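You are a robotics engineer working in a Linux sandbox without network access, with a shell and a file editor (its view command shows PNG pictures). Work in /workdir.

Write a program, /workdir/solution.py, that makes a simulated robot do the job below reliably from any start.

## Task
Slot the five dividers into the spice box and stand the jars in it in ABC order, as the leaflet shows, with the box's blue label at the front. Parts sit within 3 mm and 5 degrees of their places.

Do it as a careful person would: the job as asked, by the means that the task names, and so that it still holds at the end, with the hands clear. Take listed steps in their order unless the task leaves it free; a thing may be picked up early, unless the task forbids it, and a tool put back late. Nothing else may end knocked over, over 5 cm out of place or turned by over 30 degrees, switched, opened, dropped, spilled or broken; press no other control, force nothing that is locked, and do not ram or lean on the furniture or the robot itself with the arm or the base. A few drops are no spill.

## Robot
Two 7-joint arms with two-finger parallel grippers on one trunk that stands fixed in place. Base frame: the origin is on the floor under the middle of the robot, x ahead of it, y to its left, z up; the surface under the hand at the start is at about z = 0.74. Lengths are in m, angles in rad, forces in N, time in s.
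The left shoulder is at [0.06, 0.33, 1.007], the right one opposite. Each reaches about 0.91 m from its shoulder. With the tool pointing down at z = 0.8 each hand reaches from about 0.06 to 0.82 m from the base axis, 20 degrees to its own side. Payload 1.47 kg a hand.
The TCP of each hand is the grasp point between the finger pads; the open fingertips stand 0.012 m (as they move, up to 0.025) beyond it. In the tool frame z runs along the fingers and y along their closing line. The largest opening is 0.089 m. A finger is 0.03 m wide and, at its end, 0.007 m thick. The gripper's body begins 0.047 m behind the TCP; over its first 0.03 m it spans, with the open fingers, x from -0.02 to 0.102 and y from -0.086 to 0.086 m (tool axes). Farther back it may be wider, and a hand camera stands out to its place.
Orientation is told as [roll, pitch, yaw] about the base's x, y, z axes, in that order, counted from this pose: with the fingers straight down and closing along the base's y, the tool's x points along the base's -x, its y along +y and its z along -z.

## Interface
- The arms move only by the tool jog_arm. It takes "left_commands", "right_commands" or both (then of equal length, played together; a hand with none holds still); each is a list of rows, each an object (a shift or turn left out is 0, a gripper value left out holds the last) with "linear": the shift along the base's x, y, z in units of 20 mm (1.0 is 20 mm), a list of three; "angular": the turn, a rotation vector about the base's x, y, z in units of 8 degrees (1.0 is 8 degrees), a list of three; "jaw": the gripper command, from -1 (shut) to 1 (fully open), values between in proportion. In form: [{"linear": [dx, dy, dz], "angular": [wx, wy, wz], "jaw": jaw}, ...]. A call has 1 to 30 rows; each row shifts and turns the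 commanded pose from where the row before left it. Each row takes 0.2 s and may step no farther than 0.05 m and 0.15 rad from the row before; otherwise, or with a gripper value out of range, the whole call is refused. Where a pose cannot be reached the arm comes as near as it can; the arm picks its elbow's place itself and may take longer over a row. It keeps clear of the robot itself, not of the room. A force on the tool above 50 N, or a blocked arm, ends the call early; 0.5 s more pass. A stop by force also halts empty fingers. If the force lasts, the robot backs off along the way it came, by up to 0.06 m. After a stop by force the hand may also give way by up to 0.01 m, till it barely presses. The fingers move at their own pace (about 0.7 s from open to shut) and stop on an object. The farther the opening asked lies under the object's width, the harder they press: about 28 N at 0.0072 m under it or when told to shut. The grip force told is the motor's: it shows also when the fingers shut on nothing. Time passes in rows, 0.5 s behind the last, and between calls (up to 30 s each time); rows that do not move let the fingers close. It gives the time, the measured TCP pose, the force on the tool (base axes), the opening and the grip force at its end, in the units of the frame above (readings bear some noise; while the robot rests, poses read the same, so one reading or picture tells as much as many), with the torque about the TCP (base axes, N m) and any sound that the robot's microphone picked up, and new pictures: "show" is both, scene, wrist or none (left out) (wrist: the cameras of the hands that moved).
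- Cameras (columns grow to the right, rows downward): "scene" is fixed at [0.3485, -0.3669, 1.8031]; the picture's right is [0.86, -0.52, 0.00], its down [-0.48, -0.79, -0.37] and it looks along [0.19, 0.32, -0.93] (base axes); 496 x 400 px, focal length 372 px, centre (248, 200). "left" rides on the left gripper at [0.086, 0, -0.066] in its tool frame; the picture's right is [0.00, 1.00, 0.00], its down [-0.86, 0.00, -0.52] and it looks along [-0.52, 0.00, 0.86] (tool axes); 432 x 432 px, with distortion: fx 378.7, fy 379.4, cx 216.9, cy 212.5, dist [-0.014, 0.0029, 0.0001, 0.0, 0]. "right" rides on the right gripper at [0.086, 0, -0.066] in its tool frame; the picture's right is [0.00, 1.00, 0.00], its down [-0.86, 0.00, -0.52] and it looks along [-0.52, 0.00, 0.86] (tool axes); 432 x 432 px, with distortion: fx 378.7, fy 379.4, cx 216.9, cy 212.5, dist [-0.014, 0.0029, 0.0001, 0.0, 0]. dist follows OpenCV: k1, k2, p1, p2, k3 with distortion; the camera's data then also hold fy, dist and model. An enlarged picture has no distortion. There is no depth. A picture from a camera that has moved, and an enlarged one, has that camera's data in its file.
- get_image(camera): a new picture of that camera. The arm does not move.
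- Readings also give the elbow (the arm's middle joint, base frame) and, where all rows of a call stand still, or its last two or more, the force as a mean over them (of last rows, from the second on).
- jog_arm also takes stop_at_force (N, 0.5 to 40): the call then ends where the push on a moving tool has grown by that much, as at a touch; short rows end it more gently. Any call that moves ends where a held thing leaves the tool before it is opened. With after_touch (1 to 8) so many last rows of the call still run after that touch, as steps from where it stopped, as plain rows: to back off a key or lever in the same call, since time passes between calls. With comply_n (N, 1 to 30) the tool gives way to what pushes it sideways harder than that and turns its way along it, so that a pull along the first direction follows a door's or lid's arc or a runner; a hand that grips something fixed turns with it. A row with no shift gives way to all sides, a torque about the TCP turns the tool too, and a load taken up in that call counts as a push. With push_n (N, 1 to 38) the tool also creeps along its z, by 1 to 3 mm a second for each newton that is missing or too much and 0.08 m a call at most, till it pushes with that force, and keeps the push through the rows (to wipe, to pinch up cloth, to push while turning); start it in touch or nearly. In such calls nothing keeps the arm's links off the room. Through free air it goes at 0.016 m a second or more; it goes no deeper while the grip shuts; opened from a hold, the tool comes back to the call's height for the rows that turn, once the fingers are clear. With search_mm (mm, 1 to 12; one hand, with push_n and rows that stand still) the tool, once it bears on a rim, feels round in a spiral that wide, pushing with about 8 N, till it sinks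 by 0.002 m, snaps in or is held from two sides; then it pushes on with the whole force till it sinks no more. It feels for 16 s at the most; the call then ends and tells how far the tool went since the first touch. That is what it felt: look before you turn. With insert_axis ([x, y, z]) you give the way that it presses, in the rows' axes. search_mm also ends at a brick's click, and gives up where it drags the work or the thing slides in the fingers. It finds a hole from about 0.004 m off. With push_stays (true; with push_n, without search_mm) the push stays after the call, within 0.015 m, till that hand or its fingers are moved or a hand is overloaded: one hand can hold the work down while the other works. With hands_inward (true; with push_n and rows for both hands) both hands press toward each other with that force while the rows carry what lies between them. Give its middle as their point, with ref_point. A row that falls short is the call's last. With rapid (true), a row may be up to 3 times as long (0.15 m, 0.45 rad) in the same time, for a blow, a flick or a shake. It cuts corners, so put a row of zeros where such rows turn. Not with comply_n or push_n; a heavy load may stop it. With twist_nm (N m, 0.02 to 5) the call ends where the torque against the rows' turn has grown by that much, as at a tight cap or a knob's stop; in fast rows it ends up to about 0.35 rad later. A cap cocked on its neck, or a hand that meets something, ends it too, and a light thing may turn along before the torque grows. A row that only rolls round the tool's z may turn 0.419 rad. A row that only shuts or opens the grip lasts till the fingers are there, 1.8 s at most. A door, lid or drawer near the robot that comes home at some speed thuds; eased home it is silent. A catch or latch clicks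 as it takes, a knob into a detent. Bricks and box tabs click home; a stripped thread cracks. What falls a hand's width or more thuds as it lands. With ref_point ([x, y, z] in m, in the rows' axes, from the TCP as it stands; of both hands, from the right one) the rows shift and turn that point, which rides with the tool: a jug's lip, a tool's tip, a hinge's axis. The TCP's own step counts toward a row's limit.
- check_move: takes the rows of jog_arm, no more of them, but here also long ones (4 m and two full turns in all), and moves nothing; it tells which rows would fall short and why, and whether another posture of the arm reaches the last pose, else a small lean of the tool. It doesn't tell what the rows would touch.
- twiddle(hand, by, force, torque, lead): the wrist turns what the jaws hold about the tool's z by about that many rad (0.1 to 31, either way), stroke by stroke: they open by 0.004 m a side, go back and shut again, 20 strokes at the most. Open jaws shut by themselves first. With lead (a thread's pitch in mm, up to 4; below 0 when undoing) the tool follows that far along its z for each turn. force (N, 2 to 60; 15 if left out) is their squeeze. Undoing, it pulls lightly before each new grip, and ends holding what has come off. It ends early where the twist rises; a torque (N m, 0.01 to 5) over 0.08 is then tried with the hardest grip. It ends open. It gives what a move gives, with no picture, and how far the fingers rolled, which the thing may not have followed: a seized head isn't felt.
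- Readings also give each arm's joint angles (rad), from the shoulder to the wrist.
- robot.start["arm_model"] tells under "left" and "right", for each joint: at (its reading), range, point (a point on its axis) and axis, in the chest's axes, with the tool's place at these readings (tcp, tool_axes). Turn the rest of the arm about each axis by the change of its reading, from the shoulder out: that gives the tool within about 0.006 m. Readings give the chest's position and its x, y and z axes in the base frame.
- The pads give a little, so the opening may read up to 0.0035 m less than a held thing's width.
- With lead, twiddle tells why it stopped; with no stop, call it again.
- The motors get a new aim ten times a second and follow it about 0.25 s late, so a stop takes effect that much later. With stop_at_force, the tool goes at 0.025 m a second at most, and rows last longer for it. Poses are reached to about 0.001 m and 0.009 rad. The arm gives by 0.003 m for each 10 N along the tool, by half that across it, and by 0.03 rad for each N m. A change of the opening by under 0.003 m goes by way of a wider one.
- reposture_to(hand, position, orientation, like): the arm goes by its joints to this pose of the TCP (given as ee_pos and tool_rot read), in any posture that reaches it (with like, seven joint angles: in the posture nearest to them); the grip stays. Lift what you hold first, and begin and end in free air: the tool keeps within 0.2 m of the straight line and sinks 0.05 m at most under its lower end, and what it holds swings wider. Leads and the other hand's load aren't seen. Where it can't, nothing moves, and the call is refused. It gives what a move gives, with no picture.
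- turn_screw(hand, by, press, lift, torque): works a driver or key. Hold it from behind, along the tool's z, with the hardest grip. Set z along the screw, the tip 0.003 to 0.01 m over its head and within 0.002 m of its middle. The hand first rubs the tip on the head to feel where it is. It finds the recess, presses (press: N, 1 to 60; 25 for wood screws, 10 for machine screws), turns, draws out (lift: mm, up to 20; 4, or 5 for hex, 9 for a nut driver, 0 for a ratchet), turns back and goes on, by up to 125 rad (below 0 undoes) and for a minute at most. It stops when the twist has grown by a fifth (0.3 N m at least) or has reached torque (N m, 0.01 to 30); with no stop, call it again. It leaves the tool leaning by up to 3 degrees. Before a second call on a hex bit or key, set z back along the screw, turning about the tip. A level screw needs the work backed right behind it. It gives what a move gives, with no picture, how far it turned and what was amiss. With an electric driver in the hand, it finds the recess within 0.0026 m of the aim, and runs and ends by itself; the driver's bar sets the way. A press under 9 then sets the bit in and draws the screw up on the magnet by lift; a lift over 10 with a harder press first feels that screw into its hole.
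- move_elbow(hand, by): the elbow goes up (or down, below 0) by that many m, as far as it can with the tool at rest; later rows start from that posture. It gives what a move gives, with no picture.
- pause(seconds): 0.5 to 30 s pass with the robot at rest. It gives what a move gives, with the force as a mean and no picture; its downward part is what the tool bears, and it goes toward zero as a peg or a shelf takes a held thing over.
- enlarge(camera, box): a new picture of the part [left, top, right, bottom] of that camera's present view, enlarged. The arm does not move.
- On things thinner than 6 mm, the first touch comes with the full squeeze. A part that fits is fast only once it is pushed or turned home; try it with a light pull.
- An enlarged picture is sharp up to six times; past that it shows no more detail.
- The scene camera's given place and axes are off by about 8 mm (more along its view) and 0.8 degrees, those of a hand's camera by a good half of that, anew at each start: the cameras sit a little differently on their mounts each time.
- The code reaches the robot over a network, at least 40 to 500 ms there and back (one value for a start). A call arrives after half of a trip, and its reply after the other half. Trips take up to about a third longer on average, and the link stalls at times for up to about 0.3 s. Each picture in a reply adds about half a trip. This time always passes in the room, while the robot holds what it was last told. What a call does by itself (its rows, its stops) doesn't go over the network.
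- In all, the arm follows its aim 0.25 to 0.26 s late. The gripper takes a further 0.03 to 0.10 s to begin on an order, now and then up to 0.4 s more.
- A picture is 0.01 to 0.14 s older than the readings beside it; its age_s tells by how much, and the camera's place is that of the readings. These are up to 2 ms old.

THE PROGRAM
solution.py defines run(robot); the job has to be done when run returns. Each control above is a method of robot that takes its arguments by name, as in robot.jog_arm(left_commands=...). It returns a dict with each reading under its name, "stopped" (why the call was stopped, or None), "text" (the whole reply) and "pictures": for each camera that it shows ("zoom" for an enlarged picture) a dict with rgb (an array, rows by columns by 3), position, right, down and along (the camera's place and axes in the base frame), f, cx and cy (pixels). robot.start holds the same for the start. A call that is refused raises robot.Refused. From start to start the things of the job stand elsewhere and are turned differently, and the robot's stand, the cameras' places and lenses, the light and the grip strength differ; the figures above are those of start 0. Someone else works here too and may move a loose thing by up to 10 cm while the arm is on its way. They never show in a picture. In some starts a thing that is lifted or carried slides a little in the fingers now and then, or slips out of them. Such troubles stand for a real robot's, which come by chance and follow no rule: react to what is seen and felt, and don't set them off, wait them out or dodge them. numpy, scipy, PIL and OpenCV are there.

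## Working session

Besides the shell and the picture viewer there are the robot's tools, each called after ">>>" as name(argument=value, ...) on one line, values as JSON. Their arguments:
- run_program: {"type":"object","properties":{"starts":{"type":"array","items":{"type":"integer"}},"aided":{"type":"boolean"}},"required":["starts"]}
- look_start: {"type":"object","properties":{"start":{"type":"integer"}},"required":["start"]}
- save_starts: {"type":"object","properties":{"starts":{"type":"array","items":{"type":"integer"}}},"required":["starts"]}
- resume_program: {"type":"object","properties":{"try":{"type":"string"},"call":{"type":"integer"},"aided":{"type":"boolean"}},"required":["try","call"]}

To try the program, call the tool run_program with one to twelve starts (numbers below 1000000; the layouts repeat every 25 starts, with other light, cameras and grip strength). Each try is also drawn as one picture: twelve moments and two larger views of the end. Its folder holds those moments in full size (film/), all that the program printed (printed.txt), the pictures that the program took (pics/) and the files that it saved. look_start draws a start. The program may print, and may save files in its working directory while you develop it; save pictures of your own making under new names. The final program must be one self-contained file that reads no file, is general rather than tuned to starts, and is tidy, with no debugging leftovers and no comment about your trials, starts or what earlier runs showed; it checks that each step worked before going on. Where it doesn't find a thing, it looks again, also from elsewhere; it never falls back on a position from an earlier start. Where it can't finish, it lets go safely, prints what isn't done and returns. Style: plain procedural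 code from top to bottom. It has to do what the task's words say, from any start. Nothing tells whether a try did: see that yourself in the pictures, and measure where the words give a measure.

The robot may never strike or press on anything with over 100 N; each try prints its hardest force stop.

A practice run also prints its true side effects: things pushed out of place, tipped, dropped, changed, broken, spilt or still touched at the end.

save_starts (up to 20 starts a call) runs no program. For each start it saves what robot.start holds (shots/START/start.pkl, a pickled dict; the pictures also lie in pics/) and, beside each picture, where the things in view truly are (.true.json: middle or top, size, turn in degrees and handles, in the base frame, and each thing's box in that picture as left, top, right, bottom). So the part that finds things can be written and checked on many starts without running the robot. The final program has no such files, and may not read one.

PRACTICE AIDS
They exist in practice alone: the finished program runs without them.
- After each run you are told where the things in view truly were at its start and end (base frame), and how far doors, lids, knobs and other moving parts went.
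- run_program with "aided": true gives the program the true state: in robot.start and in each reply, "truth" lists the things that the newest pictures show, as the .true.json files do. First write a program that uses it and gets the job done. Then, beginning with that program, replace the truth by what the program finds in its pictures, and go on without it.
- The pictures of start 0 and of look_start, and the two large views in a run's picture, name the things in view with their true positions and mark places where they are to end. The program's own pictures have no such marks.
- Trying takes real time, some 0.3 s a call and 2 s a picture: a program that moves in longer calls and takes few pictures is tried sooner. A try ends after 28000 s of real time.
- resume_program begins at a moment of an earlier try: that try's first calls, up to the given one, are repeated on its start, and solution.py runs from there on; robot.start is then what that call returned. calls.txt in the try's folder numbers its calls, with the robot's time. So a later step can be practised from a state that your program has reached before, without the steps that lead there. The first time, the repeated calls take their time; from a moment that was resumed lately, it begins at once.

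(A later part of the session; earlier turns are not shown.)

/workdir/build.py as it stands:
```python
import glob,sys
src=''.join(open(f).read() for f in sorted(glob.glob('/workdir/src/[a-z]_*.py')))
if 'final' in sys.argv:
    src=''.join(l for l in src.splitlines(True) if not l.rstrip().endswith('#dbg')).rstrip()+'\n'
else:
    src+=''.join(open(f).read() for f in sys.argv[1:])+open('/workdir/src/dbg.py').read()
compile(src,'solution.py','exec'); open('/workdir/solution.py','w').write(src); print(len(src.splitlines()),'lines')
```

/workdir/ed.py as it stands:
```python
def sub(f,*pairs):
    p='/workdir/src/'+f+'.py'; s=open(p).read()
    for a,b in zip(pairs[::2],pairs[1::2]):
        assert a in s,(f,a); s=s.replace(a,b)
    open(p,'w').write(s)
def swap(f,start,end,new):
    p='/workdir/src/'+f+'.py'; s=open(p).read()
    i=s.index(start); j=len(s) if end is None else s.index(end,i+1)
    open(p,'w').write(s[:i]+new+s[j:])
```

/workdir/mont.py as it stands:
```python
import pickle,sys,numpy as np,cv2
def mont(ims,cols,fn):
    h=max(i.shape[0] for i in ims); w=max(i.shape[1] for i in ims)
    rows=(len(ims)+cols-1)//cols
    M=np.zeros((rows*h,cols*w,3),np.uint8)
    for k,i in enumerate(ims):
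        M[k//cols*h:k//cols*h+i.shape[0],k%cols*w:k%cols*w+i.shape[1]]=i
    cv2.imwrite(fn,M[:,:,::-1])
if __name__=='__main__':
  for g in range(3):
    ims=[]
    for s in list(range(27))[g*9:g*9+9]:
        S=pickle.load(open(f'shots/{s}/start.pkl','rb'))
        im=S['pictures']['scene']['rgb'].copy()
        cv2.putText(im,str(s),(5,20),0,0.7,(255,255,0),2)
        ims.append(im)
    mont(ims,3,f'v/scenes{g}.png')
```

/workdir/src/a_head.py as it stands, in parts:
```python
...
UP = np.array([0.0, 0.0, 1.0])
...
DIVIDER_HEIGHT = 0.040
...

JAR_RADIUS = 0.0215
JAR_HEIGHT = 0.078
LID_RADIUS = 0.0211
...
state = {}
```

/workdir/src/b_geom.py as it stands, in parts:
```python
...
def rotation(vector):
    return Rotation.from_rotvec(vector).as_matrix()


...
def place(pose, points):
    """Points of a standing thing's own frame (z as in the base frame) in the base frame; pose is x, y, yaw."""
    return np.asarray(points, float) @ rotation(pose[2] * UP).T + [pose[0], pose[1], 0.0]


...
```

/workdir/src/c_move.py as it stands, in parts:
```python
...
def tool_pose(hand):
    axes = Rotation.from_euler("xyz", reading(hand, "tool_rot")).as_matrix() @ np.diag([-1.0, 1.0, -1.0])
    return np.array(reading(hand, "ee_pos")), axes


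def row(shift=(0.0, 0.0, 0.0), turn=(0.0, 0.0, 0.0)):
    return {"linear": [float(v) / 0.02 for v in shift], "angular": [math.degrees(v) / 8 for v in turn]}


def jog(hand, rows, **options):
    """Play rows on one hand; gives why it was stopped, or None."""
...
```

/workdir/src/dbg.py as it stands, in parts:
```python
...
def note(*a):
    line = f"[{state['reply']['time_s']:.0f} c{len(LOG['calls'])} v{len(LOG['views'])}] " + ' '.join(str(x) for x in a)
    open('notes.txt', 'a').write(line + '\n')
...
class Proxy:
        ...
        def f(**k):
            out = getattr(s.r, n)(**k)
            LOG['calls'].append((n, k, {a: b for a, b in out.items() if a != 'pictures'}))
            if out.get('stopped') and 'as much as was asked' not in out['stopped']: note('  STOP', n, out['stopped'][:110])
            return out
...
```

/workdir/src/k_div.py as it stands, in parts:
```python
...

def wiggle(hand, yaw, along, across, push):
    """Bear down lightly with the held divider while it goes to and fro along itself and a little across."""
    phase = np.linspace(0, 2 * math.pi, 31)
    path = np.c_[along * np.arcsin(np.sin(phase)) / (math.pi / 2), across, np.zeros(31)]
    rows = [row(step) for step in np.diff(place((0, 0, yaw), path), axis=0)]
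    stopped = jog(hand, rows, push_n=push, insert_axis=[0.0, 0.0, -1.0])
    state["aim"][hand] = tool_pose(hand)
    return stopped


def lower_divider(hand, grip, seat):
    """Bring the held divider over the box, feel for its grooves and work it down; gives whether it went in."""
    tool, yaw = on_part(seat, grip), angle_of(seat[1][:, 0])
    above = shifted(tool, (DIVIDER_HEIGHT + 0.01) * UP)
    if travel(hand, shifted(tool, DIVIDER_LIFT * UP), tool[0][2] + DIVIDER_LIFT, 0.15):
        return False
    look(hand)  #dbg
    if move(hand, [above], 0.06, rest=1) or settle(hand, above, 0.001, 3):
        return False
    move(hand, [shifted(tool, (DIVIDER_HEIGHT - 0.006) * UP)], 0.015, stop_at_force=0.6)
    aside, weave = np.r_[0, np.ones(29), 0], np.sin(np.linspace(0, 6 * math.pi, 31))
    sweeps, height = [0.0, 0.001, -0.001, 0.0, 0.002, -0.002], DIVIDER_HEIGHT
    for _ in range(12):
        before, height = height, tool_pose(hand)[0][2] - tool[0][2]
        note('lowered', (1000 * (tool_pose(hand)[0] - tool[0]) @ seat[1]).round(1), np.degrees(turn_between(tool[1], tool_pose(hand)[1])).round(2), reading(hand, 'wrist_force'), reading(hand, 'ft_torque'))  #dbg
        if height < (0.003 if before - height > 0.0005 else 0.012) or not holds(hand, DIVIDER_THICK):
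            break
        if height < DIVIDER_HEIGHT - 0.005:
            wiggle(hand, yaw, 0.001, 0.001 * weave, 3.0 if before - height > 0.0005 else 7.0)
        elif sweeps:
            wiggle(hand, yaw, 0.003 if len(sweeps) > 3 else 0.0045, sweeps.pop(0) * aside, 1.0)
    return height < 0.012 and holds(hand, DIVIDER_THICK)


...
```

View /workdir/runs/038_start529/film.png

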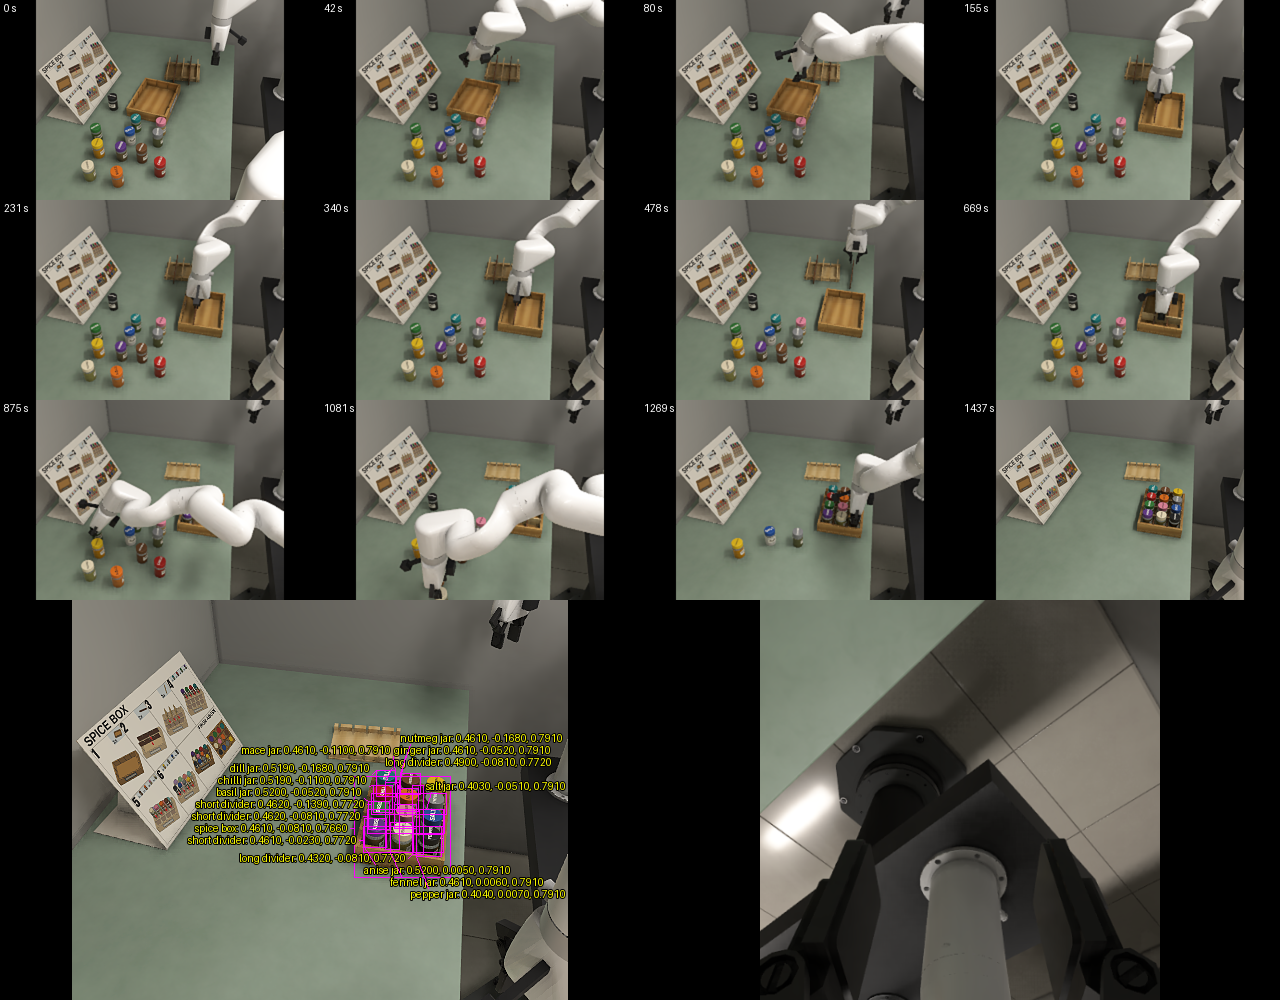

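```bash
cd /workdir && grep -v settle runs/038_start529/notes.txt | sed -n 1,90p | cut -c1-220; grep -v "settle\|foot" runs/038_start528/notes.txt | grep -B3 -A12 "left the tool" | cut -c1-200
```

```text
[35 c16 v6] spot box 0.88 [ 0.696 -0.112 -1.676]
[53 c28 v12] calibrated right 1.0 [ 0.6923 -0.1144 -1.6692] [ 1.6  3.  -0.8  1.8 -1.2  6.9  1.1]
[58 c30 v13] rack found [ 0.601  -0.4028 -1.4871] [79.9  6.7 -0.4]
[80 c43 v19] calibrated left 1.0 [ 0.6916 -0.1146 -1.6706] [-0.6 -1.6 -5.8 -3.6 -2.3  4.3  0.1]
[97 c48 v21] label 1.0 0.5
[97 c48 v21] jars {'ginger': [0.623, 0.068, -1.691], 'dill': [0.732, 0.071, -1.849], 'thyme': [0.621, 0.131, -1.391], 'chilli': [0.582, 0.269, -1.669], 'pepper': [0.876, -0.04, 3.028], 'salt': [0.735, 0.147, -2.316], 'nu
[97 c48 v21] slide [ 0.692 -0.115 -1.671] [ 0.455 -0.08  -1.571] 21 right [-0.    -0.09   0.795] []
[111 c50 v22]   hover None 0.58 0.5
[129 c57 v23] box right [3.5 0.1 0.9]
[130 c59 v24] box right [ 0.1 -0.4 -0.3]
[135 c61 v25] divider 1 [ 0.5612 -0.4061 -1.4872] [ 0.   0.  -0.1]
[135 c61 v25] move divider right 0 0.0 [0. 0. 1.]  
[138 c63 v26]   hover long divider 0.41 -0.5
[144 c66 v26] gripped 0.0047 [ 0.1 -0.1 -0.1] [-0.3, 0.2, 0.1] [0.04, 0.02, 0.01]
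[158 c73 v28] lowered [ 1.3 -0.2 39.6] [ 0.   -0.11  0.24] [-0.8, 0.0, -0.5] [0.01, 0.02, 0.03]
[165 c74 v28] lowered [ 0.2 -0.1 37.9] [ 0.23 -0.11  0.18] [0.5, -1.7, 0.7] [0.1, -0.01, 0.03]
[171 c75 v28] lowered [ 0.4 -0.1 36.6] [ 0.23 -0.11  0.24] [-0.1, 0.5, 0.8] [0.12, 0.0, 0.02]
[178 c76 v28] lowered [-0.1 -0.5 35.6] [ 0.23 -0.11  0.18] [0.6, 0.5, 1.5] [0.09, -0.01, -0.06]
[185 c77 v28] lowered [ 0.  -0.8 35.2] [ 0.23 -0.11  0.18] [0.1, 0.4, -0.5] [0.09, 0.02, -0.02]
[191 c78 v28] lowered [-1.1 -0.  33.4] [0.06 0.4  0.18] [0.4, -0.6, 0.2] [0.13, 0.04, -0.03]
[198 c79 v28] lowered [ 0.6 -0.1 23.8] [0.23 0.12 0.18] [-0.4, 1.0, 1.4] [0.17, -0.04, -0.05]
[204 c80 v28] lowered [ 0.7 -0.1 20.4] [0.11 0.11 0.24] [0.2, 0.6, 3.1] [0.08, 0.03, -0.03]
[211 c81 v28] lowered [ 0.6 -0.9 20.4] [-0.    0.23  0.12] [-0.8, 0.9, 3.0] [0.06, 0.05, 0.0]
[218 c82 v28] lowered [ 0.6 -1.4 20.3] [-0.   -0.    0.18] [-0.2, 0.9, 4.9] [0.06, -0.03, 0.01]
[224 c83 v28] lowered [ 0.6 -1.5 20.2] [-0.  -0.   0.3] [-1.7, -0.1, 7.4] [0.01, 0.01, 0.01]
[231 c84 v28] lowered [ 0.6 -1.5 20.2] [-0.   -0.    0.18] [0.0, 0.3, 4.9] [0.02, 0.0, 0.01]
[238 c85 v28] NOT IN 0.0047 [ 0.4891 -0.0795  0.8162]
[251 c90 v28] put down [-0.1 -0.4 -1. ] 0.0046
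[258 c94 v29] box right [ 0.3 -1.6 -5.7]
[270 c100 v32] located long divider [ 0.44 -0.4   0.  ] 0.89 (array([ 0.44 , -0.395,  0.761]), array([ 0.  , -0.01, -1.  ]))
[270 c100 v32] move divider right 1 0.0 [0. 0. 1.]  
[270 c100 v32]   straighten right [-1.691, -0.878, 1.037, 2.107, 0.604, 1.429, 0.623]
[286 c102 v32]   straightened right [0.209, -0.112, -0.03, 1.925, 0.0, 1.326, 0.182]
[290 c104 v33]   hover long divider 0.46 -0.1
[298 c109 v33] gripped 0.0047 [-0.1 -0.5 -0.4] [-0.1, -0.1, -0.5] [0.02, 0.04, -0.01]
[313 c117 v35] lowered [-0.6 -0.5 40.3] [-0.06  0.   -0.24] [0.5, 0.0, -0.5] [0.01, -0.02, -0.01]
[320 c118 v35] lowered [-0.4 -0.1 38.2] [ 0.11 -0.   -0.12] [0.2, 0.7, 0.7] [0.1, 0.03, 0.02]
[326 c119 v35] lowered [-0.2  0.1 37.1] [-0.01 -0.11 -0.18] [-1.4, -1.1, 2.0] [0.07, 0.0, -0.01]
[333 c120 v35] lowered [-0.3  0.3 36.2] [-0.06 -0.11 -0.12] [0.2, 0.5, -0.1] [0.12, 0.0, 0.03]
[340 c121 v35] lowered [-0.8  0.3 34.4] [ 0.11 -0.12 -0.12] [0.1, 0.3, 0.7] [0.19, -0.04, 0.02]
[346 c122 v35] lowered [-0.8 -0.4 23.3] [-0.01 -0.11 -0.01] [-0.7, -0.8, 0.6] [0.13, -0.02, 0.09]
[353 c123 v35] lowered [-0.5 -0.3 20.6] [-0.12 -0.11 -0.12] [0.5, 0.0, 2.8] [-0.01, 0.01, -0.04]
[359 c124 v35] lowered [-0.6 -0.4 20.6] [-0.12  0.   -0.01] [-1.4, -0.9, 3.0] [0.04, 0.04, -0.01]
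[366 c125 v35] lowered [-1.1  0.2 20.9] [-0.12 -0.29 -0.12] [-1.0, -0.6, 7.2] [-0.06, 0.03, -0.03]
[373 c126 v35] lowered [-1.2  0.4 20.9] [-0.12 -0.29 -0.12] [-0.6, -0.5, 7.3] [-0.02, 0.05, -0.01]
[379 c127 v35] lowered [-1.2  0.5 20.8] [-0.12 -0.29 -0.12] [-0.4, -2.4, 7.5] [0.02, 0.0, 0.04]
[386 c128 v35] lowered [-1.2  0.5 20.8] [-0.12 -0.29 -0.12] [-0.7, -0.4, 7.3] [-0.03, 0.03, -0.01]
[393 c129 v35] NOT IN 0.0049 [ 0.4884 -0.0809  0.8172]
[408 c134 v35] put down [ 0.9 -0.2  0.5] 0.0049
[417 c138 v36] box right [ 0.2 -0.   0.2]
[428 c144 v39] located long divider [ 0.44 -0.4   0.  ] 0.9 (array([ 0.441, -0.404,  0.76 ]), array([-0.  ,  0.01, -1.  ]))
[428 c144 v39] move divider right 0 0.0 [0. 0. 1.]  
[438 c146 v40]   hover long divider 0.48 0.0
[446 c151 v40] gripped 0.0049 [-0.2  0.1 -0.2] [-0.5, 0.7, 0.3] [-0.04, 0.02, 0.0]
[446 c153 v41]   STOP jog_arm stopped in row 9 (right hand): the held thing left the tool; the commanded pose is now the measured one
[449 c153 v41] LOST long divider 0.0004 [0.00045009 0.00065369 0.06491644]
[457 c157 v42] box right [-0.   0.1  0.1]
[468 c163 v45] located long divider [ 0.44 -0.4   0.  ] 0.9 (array([ 0.44 , -0.404,  0.761]), array([-0.01,  0.01, -1.  ]))
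[468 c163 v45] move divider right 0 0.0 [0. 0. 1.]  
[478 c165 v46]   hover long divider 0.49 0.1
[484 c168 v46] gripped 0.0047 [-0.2  0.  -0.1] [-0.5, -0.2, 0.1] [0.03, -0.02, -0.02]
[500 c176 v48] lowered [-0.  -0.1 39.5] [-0.23 -0.17  0.09] [-0.2, -0.4, -0.3] [-0.04, 0.0, 0.03]
[506 c177 v48] lowered [-0.6  0.3 35.3] [-0.23 -0.17  0.09] [0.2, 0.0, -0.8] [0.05, -0.03, 0.05]
[513 c178 v48] lowered [ 0.1  0.  30.6] [-0.23 -0.17  0.09] [-0.1, -0.3, 0.2] [-0.02, 0.0, -0.02]
[519 c179 v48] lowered [-0.2 -0.6  1.1] [-0.58 -0.17  0.03] [-0.9, 0.6, 3.0] [-0.13, 0.05, 0.03]
[532 c185 v48] pressed [-1.  -0.8]
[536 c187 v49] box right [0.  0.4 1.5]
[541 c189 v50] divider 3 [ 0.6408 -0.3994 -1.4874] [-0.  -0.  -0.3]
[541 c189 v50] move divider right 0 0.0 [0. 0. 1.]  
[541 c189 v50]   straighten right [-2.103, -0.737, 1.946, 1.662, 0.152, 1.098, 1.407]
[549 c191 v50]   straightened right [0.178, -0.108, 0.002, 1.922, -0.002, 1.328, 0.178]
[553 c193 v51]   hover long divider 0.4 -0.3
[558 c195 v51] gripped 0.0048 [-0.6  0.3  0.3] [0.3, -0.4, -0.9] [-0.02, 0.04, -0.05]
[571 c201 v53] lowered [-0.7 -0.1 38.6] [ 0.06 -0.    0.12] [-0.6, 0.5, -0.6] [-0.01, 0.0, -0.04]
[578 c202 v53] lowered [-1.1  0.2 33. ] [-0.    0.   -0.05] [-0.2, -0.5, -0.4] [0.0, 0.01, 0.0]
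[584 c203 v53] lowered [-0.8 -0.2 10.1] [-0.    0.   -0.05] [-0.9, -1.4, -0.3] [-0.03, 0.0, -0.03]
[591 c204 v53] lowered [-0.6  0.5 -0.3] [-0.11  0.    0.06] [0.3, 0.4, 0.2] [-0.1, 0.01, 0.01]
[604 c210 v53] pressed [-1.  -0.8]
[608 c212 v54] box right [ 0.2  0.3 -0.1]
[613 c214 v55] divider 0 [ 0.5214 -0.4098 -1.4875] [ 0.1 -0.4 -0.4]
[613 c214 v55] move divider right 0 0.0 [0. 0. 1.]  
[613 c214 v55]   straighten right [-1.445, -0.29, 1.506, 2.166, -0.297, 1.004, 1.717]
[620 c216 v55]   straightened right [0.192, -0.113, -0.012, 1.929, 0.0, 1.323, 0.185]
[624 c218 v56]   hover short divider 0.4 -0.1
[630 c221 v56] gripped 0.0046 [ 0.3  0.2 -0.2] [0.6, -0.3, -0.1] [0.0, 0.01, 0.0]
[642 c228 v58] lowered [ 0.4  1.  38.9] [-0.17 -0.17  0.16] [-0.1, -0.7, -0.3] [-0.01, 0.0, -0.01]
[649 c229 v58] lowered [-0.4  0.4 36.2] [-0.29 -0.29  0.1 ] [-2.3, -1.8, 2.4] [-0.06, -0.09, -0.08]
[655 c230 v58] lowered [ 0.5  0.6 37.4] [-0.17 -0.17  0.17] [0.2, -0.8, -0.1] [-0.02, -0.02, -0.02]
[662 c231 v58] lowered [ 0.8  0.1 33.3] [-0.29  0.12 -0.01] [0.3, 0.2, 0.2] [-0.01, 0.01, -0.06]
[669 c232 v58] lowered [0.8 0.4 5. ] [-0.29  0.   -0.12] [-0.2, -1.6, 1.5] [-0.05, -0.04, -0.16]
[469 c191 v49]   straighten left [1.876, -0.29, -1.037, 2.272, -0.506, 0.503, 0.368]
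[475 c193 v49]   straightened left [0.204, -0.11, -0.021, 1.923, -0.009, 1.328, 0.185]
[478 c195 v50] take anise left [ 0.646  0.24  -1.388] -20.0 0.0 {'anise': 0.92, 'turmeric': 0.8} [-0.9 -0.2  3.1]
[482 c198 v50]   STOP jog_arm stopped in row 9 (left hand): the held thing left the tool; the commanded pose is now the measured one
[485 c198 v50] LOST anise 0.0 [-0.00042992 -0.00033762  0.0833    ]
[494 c204 v52] take anise left [ 0.646  0.239 -1.316] -15.0 0.0 {'anise': 0.9} [-0.  -0.2 -4.6]
[511 c211 v53] set [0.2 0.5 0. ] [0.2, 0.0, 0.0] 0.0424
[514 c214 v54] stood anise True [-0.1 -0. ] 0.4
[518 c216 v55] take basil left [ 0.73   0.143 -2.073] 16.0 0.0 {'basil': 0.94} [ 0.3  0.3 -4.1]
[536 c224 v56] set [ 0.3 -0.  -0.2] [-0.8, -0.2, 0.3] 0.0427
[540 c227 v57] stood basil True [0.7 0.5] 0.4
[545 c229 v58] take chilli left [ 0.431  0.227 -1.341] -47.0 0.0 {'chilli': 0.94} [-0.1 -0.7 -0.5]
[582 c251 v59] set [ 0.4 -0.6  0.1] [-0.2, -0.7, -0.1] 0.0425
[585 c254 v60] stood chilli True [0.8 0.1] 0.3
[589 c256 v61] take dill left [ 0.632  0.071 -1.33 ] -46.0 0.0 {'dill': 0.92} [-0.3 -0.7 -1.8]
[622 c276 v62] set [-0.1 -0.2 -0.1] [0.6, -0.2, 0.0] 0.0424
--
[872 c412 v86] set [ 0.1 -0.5  0.3] [-0.9, -1.1, 0.4] 0.0425
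[875 c415 v87] stood salt True [ 1.2 -0.4] 0.5
[878 c417 v88] take thyme left [ 0.467  0.154 -1.593] -46.0 0.0 {'thyme': 0.92} [ 1.1  0.1 -0.1]
[886 c421 v88]   STOP jog_arm stopped in row 10 (left hand): the held thing left the tool; the commanded pose is now the measured one
[889 c421 v88] LOST in carry thyme 0.0001 [ 0.4137 -0.0489  0.9145]
[908 c431 v92] located thyme jar [ 0.42 -0.05  0.  ] 0.56 (array([0.442, 0.093, 0.762]), array([-0.  , -0.98, -0.19]))
[934 c437 v95] located thyme jar [0.44 0.09 0.76] 0.73 (array([0.442, 0.092, 0.762]), array([-0.01,  0.99,  0.1 ]))
[934 c437 v95] right jar thyme left 6 [ -1. -39.] True
[951 c439 v96]   hover thyme jar 0.4 0.0
[958 c442 v96] gripped 0.0429 [-0.1 -0.3 -0.3] [0.3, 0.4, -0.3] [-0.02, -0.02, 0.0]
[976 c448 v97] put down [ 1.  -0.2 -0.8] 0.0429
[989 c454 v99] take thyme left [0.441 0.098 1.576] 45.0 0.0 {'thyme': 0.94} [-0.1 -0.  -2. ]
[1019 c468 v100] set [-0.4 -0.  -0.1] [-1.5, -0.3, -0.3] 0.0429
[1022 c471 v101] stood thyme True [-0.2 -0.5] 0.8
[1022 c471 v101]   straighten left [-0.026, 0.744, 1.185, 1.775, -0.756, 1.164, -0.981]
[1031 c473 v101]   straightened left [0.187, -0.108, -0.005, 1.922, -0.003, 1.33, 0.187]
```

```bash
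cd /workdir && ls runs/038_start529/film/; cat dv.py; python dv.py runs/038_start529 3 1.0 24 27 28 34 35 47; python - <<'EOF'
from PIL import Image
import glob
fs=sorted(glob.glob('/workdir/runs/038_start529/film/*'))
print([ (f.split('/')[-1],Image.open(f).size) for f in fs])
EOF
```

```text
00_0s.png
01_42s.png
02_80s.png
03_155s.png
04_231s.png
05_340s.png
06_478s.png
07_669s.png
08_875s.png
09_1081s.png
10_1269s.png
11_1437s.png
import pickle,sys,cv2,numpy as np
from mont import mont
d=pickle.load(open(sys.argv[1]+'/log.pkl','rb'))
cols=int(sys.argv[2]); sc=float(sys.argv[3])
idx=[int(a) for a in sys.argv[4:]] or range(len(d['views']))
ims=[]
for i in idx:
    v=d['views'][i]; im=cv2.resize(v['rgb'],None,fx=sc,fy=sc,interpolation=cv2.INTER_AREA if sc<1 else cv2.INTER_CUBIC).copy()
    cv2.putText(im,f"{i} {v['tag'][:14]} {v['hand'][0]}",(4,14),0,0.5,(255,255,0),1); ims.append(im)
mont(ims,cols,'v/a.png')
[('00_0s.png', (640, 400)), ('01_42s.png', (640, 400)), ('02_80s.png', (640, 400)), ('03_155s.png', (640, 400)), ('04_231s.png', (640, 400)), ('05_340s.png', (640, 400)), ('06_478s.png', (640, 400)), ('07_669s.png', (640, 400)), ('08_875s.png', (640, 400)), ('09_1081s.png', (640, 400)), ('10_1269s.png', (640, 400)), ('11_1437s.png', (640, 400))]
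```

View /workdir/v/a.png

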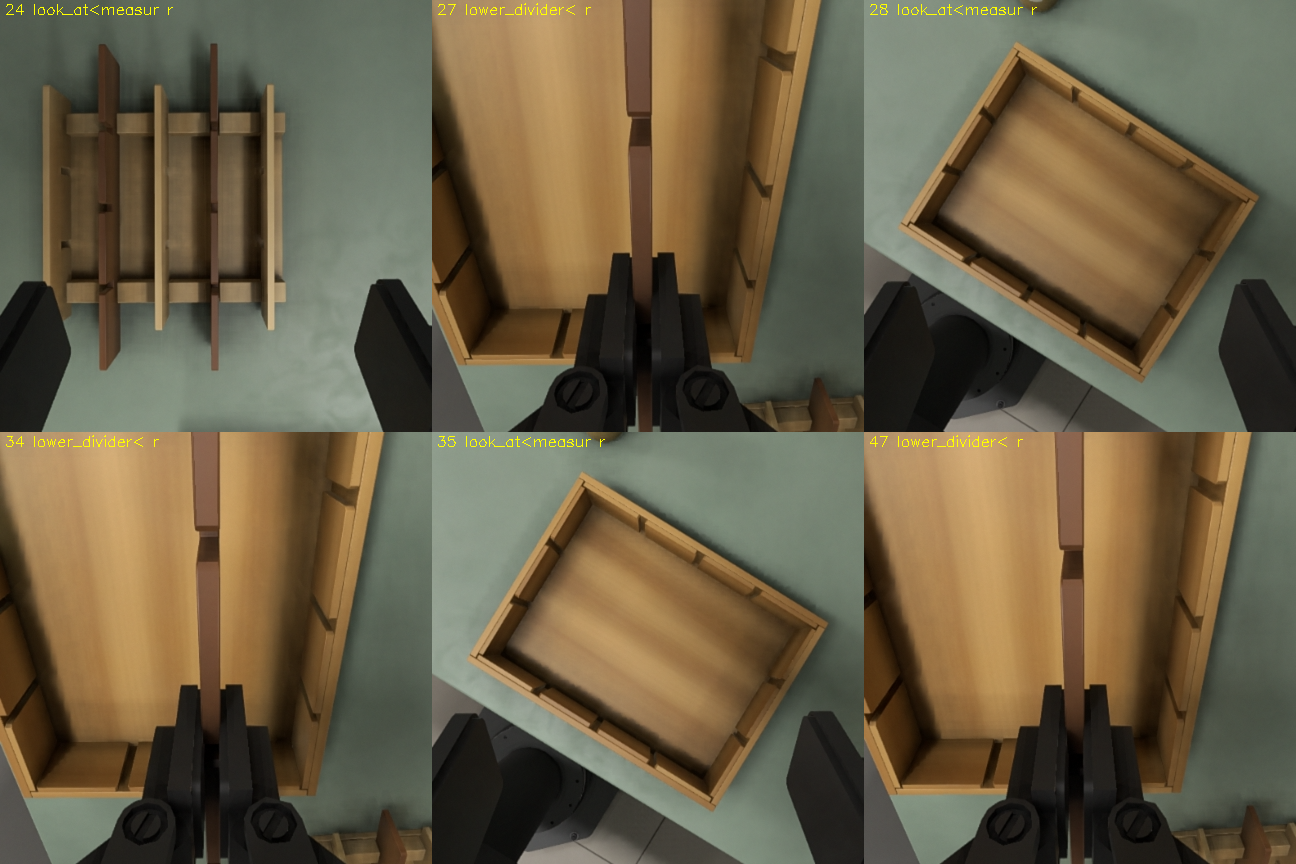

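```bash
cd /workdir && cat > t57.py <<'EOF'
import glob,re,numpy as np,collections
H=collections.defaultdict(list)
for f in sorted(glob.glob('runs/03[568]_*/notes.txt')):
    L=open(f).read().splitlines(); cur=[]; kind=None
    for l in L:
        if 'hover' in l and 'divider' in l: kind=l.split('hover ')[1].split()[0]
        m=re.search(r'lowered \[(.*?)\] \[(.*?)\] \[(.*?)\] \[(.*?)\]',l)
        if m: cur.append([np.array(g.replace(',',' ').split(),float) for g in m.groups()])
        elif cur and ('pressed' in l or 'NOT IN' in l):
            hs=[c[0][2] for c in cur]; n=len(cur)-1
            tq=[c[3][0 if kind=='long' else 1] for c in cur[1:]]
            H[kind].append(n)
            if n>3 or 'NOT IN' in l: print(f.split('/')[1],kind,'NOT IN'*('NOT IN' in l),' '.join(f'{h:.0f}({t:+.2f})' for h,t in zip(hs[1:],tq)))
            cur=[]
for k in H: print(k,sorted(collections.Counter(H[k]).items()))
EOF
python t57.py
```

```text
035_start501 short  38(+0.00) 38(-0.01) 31(+0.03) 11(+0.07) 0(+0.02)
035_start501 short  35(+0.04) 32(-0.01) 8(+0.04) 0(+0.01)
035_start501 short  37(+0.03) 36(+0.07) 30(+0.01) 4(-0.02) 0(+0.05)
035_start503 short  39(+0.01) 34(+0.01) 4(-0.02) 4(-0.15) 4(-0.12)
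035_start505 long  35(+0.00) 30(+0.01) 12(+0.07) 1(-0.10)
035_start505 short  37(+0.02) 32(+0.04) 4(+0.00) 0(-0.17)
035_start506 short  36(+0.08) 32(+0.00) 6(-0.03) 0(-0.02)
035_start510 long  37(-0.07) 36(-0.09) 31(-0.02) 6(-0.04) -0(+0.11)
035_start510 long  36(+0.09) 33(-0.03) 4(-0.02) 0(-0.05)
035_start510 short  37(+0.08) 38(+0.00) 32(-0.03) 8(-0.02) -0(-0.05)
036_start515 long  36(-0.11) 36(-0.08) 30(-0.01) 3(+0.00) -0(+0.21)
036_start516 short  39(+0.02) 32(-0.02) 5(-0.12) 5(-0.02)
036_start517 long  35(+0.06) 34(+0.00) 4(+0.02) 0(-0.15)
036_start517 long NOT IN 38(+0.00) 39(-0.20) 37(-0.10) 38(+0.00) 39(+0.15) 38(+0.02) 38(+0.02) 38(+0.02) 38(+0.02) 38(+0.02) 38(+0.02)
036_start517 long  37(+0.09) 37(+0.12) 32(+0.03) 7(-0.02) 0(-0.11)
036_start519 long  36(+0.00) 32(+0.03) 4(+0.03) 2(+0.07)
036_start520 long  36(+0.05) 33(-0.01) 6(+0.03) 0(-0.14)
036_start520 short  37(-0.03) 34(+0.03) 7(+0.01) 0(-0.07)
036_start520 short  37(-0.02) 34(-0.01) 10(-0.04) -0(+0.21)
036_start521 short  38(-0.02) 34(+0.02) 12(+0.05) -0(+0.06)
036_start523 long  37(-0.05) 33(+0.02) 6(+0.06) 0(-0.01)
036_start523 long  38(-0.07) 35(-0.01) 15(-0.03) 0(-0.11)
036_start523 short  38(+0.10) 32(+0.01) 12(+0.00) 3(-0.15) 3(-0.02)
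036_start523 short  38(-0.17) 38(-0.09) 36(+0.13) 33(+0.04) 6(+0.04) -0(+0.26)
038_start524 short  34(+0.07) 21(+0.03) 4(-0.02) 0(+0.02)
038_start525 short  37(-0.02) 39(+0.01) 32(-0.05) 10(-0.04) 0(+0.00)
038_start525 short  38(-0.05) 40(-0.02) 35(+0.05) 31(+0.01) 13(-0.03) 0(-0.02)
038_start526 long  37(+0.07) 35(-0.05) 13(-0.01) 0(+0.04)
038_start527 short  38(+0.00) 33(-0.01) 12(+0.04) 0(+0.10)
038_start529 long NOT IN 38(+0.10) 37(+0.12) 36(+0.09) 35(+0.09) 33(+0.13) 24(+0.17) 20(+0.08) 20(+0.06) 20(+0.06) 20(+0.01) 20(+0.02)
038_start529 long NOT IN 38(+0.10) 37(+0.07) 36(+0.12) 34(+0.19) 23(+0.13) 21(-0.01) 21(+0.04) 21(-0.06) 21(-0.02) 21(+0.02) 21(-0.03)
038_start529 short  36(-0.09) 37(-0.02) 33(+0.01) 5(-0.04) -0(+0.05)
038_start529 short  38(+0.06) 35(-0.01) 29(+0.00) 5(+0.15) 5(-0.02)
long [(1, 12), (2, 15), (3, 26), (4, 8), (5, 3), (11, 3)]
short [(1, 14), (2, 33), (3, 30), (4, 9), (5, 8), (6, 2)]
```

```bash
cd /workdir && cat > t58.py <<'EOF'
import glob,re,numpy as np,collections
R=[]
for f in sorted(glob.glob('runs/03[568]_*/notes.txt')):
    L=open(f).read().splitlines(); cur=[]; kind=None
    for l in L:
        if 'hover' in l and 'divider' in l: kind=l.split('hover ')[1].split()[0]
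        m=re.search(r'lowered \[(.*?)\] \[(.*?)\] \[(.*?)\] \[(.*?)\]',l)
        if m: cur.append([np.array(g.replace(',',' ').split(),float) for g in m.groups()])
        elif cur and ('pressed' in l or 'NOT IN' in l):
            hs=[c[0][2] for c in cur]
            n=next((i for i,h in enumerate(hs) if h<33.5),11) if 'NOT IN' not in l else 11
            k=0 if kind=='long' else 1
            R.append((kind,n,cur[0][1][2],cur[min(1,len(cur)-1)][1][2],cur[0][0][0],cur[0][0][1],hs[0],max([abs(c[3][k]) for c in cur[1:n]],default=0),f.split('/')[1]))
            cur=[]
for kind in ('long','short'):
    for n in range(12):
        r=np.array([x[2:8] for x in R if x[0]==kind and x[1]==n])
        if len(r): print(kind,n,len(r),'rms yaw0,yaw1,along,across',np.sqrt((r[:,:4]**2).mean(0)).round(2),'h0',r[:,4].mean().round(1),'tq',r[:,5].mean().round(2))
EOF
python t58.py; grep -v settle runs/036_start517/notes.txt | grep -B16 -A12 "NOT IN" | cut -c1-160
```

```text
long 0 5 rms yaw0,yaw1,along,across [0.08 0.09 0.39 0.31] h0 33.1 tq 0.0
long 1 33 rms yaw0,yaw1,along,across [0.14 0.12 0.62 0.49] h0 36.4 tq 0.0
long 2 20 rms yaw0,yaw1,along,across [0.18 0.14 0.56 0.82] h0 38.7 tq 0.03
long 3 6 rms yaw0,yaw1,along,across [0.2  0.16 0.7  0.85] h0 38.1 tq 0.09
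long 11 3 rms yaw0,yaw1,along,across [0.2  0.13 0.83 0.42] h0 39.3 tq 0.19
short 0 1 rms yaw0,yaw1,along,across [0.05 0.   0.3  0.1 ] h0 32.5 tq 0.0
short 1 60 rms yaw0,yaw1,along,across [0.19 0.14 0.51 0.51] h0 36.3 tq 0.0
short 2 23 rms yaw0,yaw1,along,across [0.18 0.1  0.55 0.64] h0 38.5 tq 0.03
short 3 10 rms yaw0,yaw1,along,across [0.21 0.17 0.46 0.59] h0 39.6 tq 0.04
short 4 2 rms yaw0,yaw1,along,across [0.11 0.06 1.16 0.72] h0 38.8 tq 0.11
[267 c112 v29] divider 3 [ 0.6023 -0.2332 -0.9164] [ 0.6 -0.3 -0.9]
[267 c112 v29] move divider right 0 0.0 [0. 0. 1.]  
[270 c114 v30]   hover long divider 0.47 0.3
[274 c116 v30] gripped 0.0047 [ 0.2 -0.1  0.2] [-0.2, -0.3, 0.0] [0.01, -0.05, -0.03]
[290 c125 v32] lowered [-0.   0.5 38.1] [-0.11  0.    0.07] [0.6, -0.2, -0.7] [0.0, -0.08, -0.01]
[296 c126 v32] lowered [-0.8  0.6 38.5] [0.06 0.11 0.07] [1.2, -0.5, 0.5] [0.0, -0.09, 0.0]
[303 c127 v32] lowered [ 0.2  1.3 39.3] [-0.11  0.29 -0.04] [-0.6, 1.4, 1.6] [-0.2, 0.04, -0.05]
[309 c128 v32] lowered [-0.6 -0.1 37.4] [0.12 0.11 0.07] [2.1, -0.6, 0.5] [-0.1, -0.08, 0.04]
[316 c129 v32] lowered [ 0.2  1.  37.6] [0.18 0.28 0.07] [-0.5, -0.2, -0.2] [0.0, 0.01, 0.0]
[322 c130 v32] lowered [ 0.1  1.4 38.7] [0.4  0.11 0.13] [-0.5, -0.7, 1.3] [0.15, 0.0, 0.05]
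[329 c131 v32] lowered [-2.3 -0.2 38.4] [ 0.17 -0.   -0.22] [0.6, -3.7, 0.9] [0.02, -0.01, -0.07]
[329 c131 v32] lowered [-2.3 -0.2 38.4] [ 0.17 -0.   -0.22] [0.6, -3.7, 0.9] [0.02, -0.01, -0.07]
[329 c131 v32] lowered [-2.3 -0.2 38.4] [ 0.17 -0.   -0.22] [0.6, -3.7, 0.9] [0.02, -0.01, -0.07]
[329 c131 v32] lowered [-2.3 -0.2 38.4] [ 0.17 -0.   -0.22] [0.6, -3.7, 0.9] [0.02, -0.01, -0.07]
[329 c131 v32] lowered [-2.3 -0.2 38.4] [ 0.17 -0.   -0.22] [0.6, -3.7, 0.9] [0.02, -0.01, -0.07]
[329 c131 v32] lowered [-2.3 -0.2 38.4] [ 0.17 -0.   -0.22] [0.6, -3.7, 0.9] [0.02, -0.01, -0.07]
[329 c131 v32] NOT IN 0.0048 [0.4584 0.0281 0.8342]
[343 c136 v32] put down [ 0.7  0.1 -0.1] 0.0048
[350 c140 v33] box right [-1.7 -3.1  6.2]
[350 c140 v33]   straighten right [-0.515, -0.478, 1.133, 2.292, 0.803, 0.621, -0.565]
[356 c142 v33]   straightened right [0.187, -0.108, -0.007, 1.92, 0.0, 1.332, 0.18]
[368 c148 v36] located long divider [ 0.66 -0.38  0.  ] 0.84 (array([ 0.66, -0.38,  0.76]), array([-0., -0.,  1.]))
[368 c148 v36] move divider right 0 0.0 [0. 0. 1.]  
[381 c150 v37]   hover long divider 0.6 0.1
[387 c153 v37] gripped 0.0046 [-1.1  0.3 -0.4] [0.2, 0.0, 0.0] [-0.03, 0.02, -0.03]
[400 c160 v39] lowered [-0.6  0.3 37.7] [ 0.22 -0.29  0.18] [0.6, -0.2, 0.4] [0.0, 0.0, -0.03]
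[406 c161 v39] lowered [-1.1 -0.1 36.9] [ 0.33 -0.4   0.23] [2.0, -1.1, 1.2] [0.09, -0.1, -0.01]
[413 c162 v39] lowered [-1.4  0.4 37. ] [ 0.33 -0.4   0.23] [2.8, -0.8, 0.0] [0.12, -0.11, -0.02]
[419 c163 v39] lowered [-1.3  0.1 32. ] [ 0.22 -0.29  0.12] [1.9, -0.3, -0.7] [0.03, -0.01, -0.09]
```

```bash
cd /workdir && rm -rf src_bak_038 && cp -r src src_bak_038 && cat > e3.py <<'EOF'
from ed import *
swap('k_div','def wiggle','def lower_divider','''def wiggle(hand, yaw, along, across, twist, push):
    """Bear down lightly with the held divider while it goes to and fro along itself, across and in its yaw."""
    phase = np.linspace(0, 2 * math.pi, 31)
    path = np.c_[along * np.arcsin(np.sin(phase)) / (math.pi / 2), across, np.zeros(31)]
    steps, turns = np.diff(place((0, 0, yaw), path), axis=0), np.diff(twist * np.sin(3 * phase))
    jog(hand, [row(step, turn * UP) for step, turn in zip(steps, turns)], push_n=push, insert_axis=[0.0, 0.0, -1.0])
    state["aim"][hand] = tool_pose(hand)


''')
sub('k_div','''    sweeps, height = [0.0, 0.001, -0.001, 0.0, 0.002, -0.002], DIVIDER_HEIGHT
''','''    sweeps, height = list(GROOVE_SWEEPS), DIVIDER_HEIGHT
''',
'wiggle(hand, yaw, 0.001, 0.001 * weave, 3.0','wiggle(hand, yaw, 0.001, 0.001 * weave, 0.0, 3.0',
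'''            wiggle(hand, yaw, 0.003 if len(sweeps) > 3 else 0.0045, sweeps.pop(0) * aside, 1.0)
''','''            along, across, twist = sweeps.pop(0)
            wiggle(hand, yaw, along, across * aside, twist, 1.0)
''')
sub('a_head','''JAR_RADIUS = 0.0215
''','''# How far a divider is moved along, across and in its yaw while it feels for the grooves, sweep by sweep.
GROOVE_SWEEPS = [(0.003, 0.0, 0.0), (0.003, 0.0, 0.007), (0.003, 0.001, 0.007), (0.0045, -0.001, 0.007),
                 (0.0045, 0.0, 0.012), (0.0045, 0.002, 0.007), (0.0045, -0.002, 0.007)]

JAR_RADIUS = 0.0215
''')
EOF
PYTHONPATH=/workdir python e3.py && cat > x6.py <<'EOF'

_NEW=list(GROOVE_SWEEPS)
_OLD=[(0.003,0,0),(0.003,0.001,0),(0.003,-0.001,0),(0.0045,0,0),(0.0045,0.002,0),(0.0045,-0.002,0)]
_lower=lower_divider
def lower_divider(hand, grip, seat):
    global GROOVE_SWEEPS
    n=state['n']=state.get('n',0)+1
    rng=state.setdefault('rng',np.random.default_rng(int(1e6*state['box'][0])))
    new=bool(rng.integers(2)); GROOVE_SWEEPS=_NEW if new else _OLD
    e=rng.choice([-1,1],3)*[0.0015,0.0006,0.006]
    if state.get('lastfail'): e=0*e
    note('TRIAL','new' if new else 'old',e)
    ok=_lower(hand,grip,(seat[0]+seat[1]@[e[0],e[1],0],rotation(e[2]*UP)@seat[1]))
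    state['lastfail']=not ok
    return ok
def stand_jars(): pass
EOF
python build.py x6.py
```

```text
1956 lines
```

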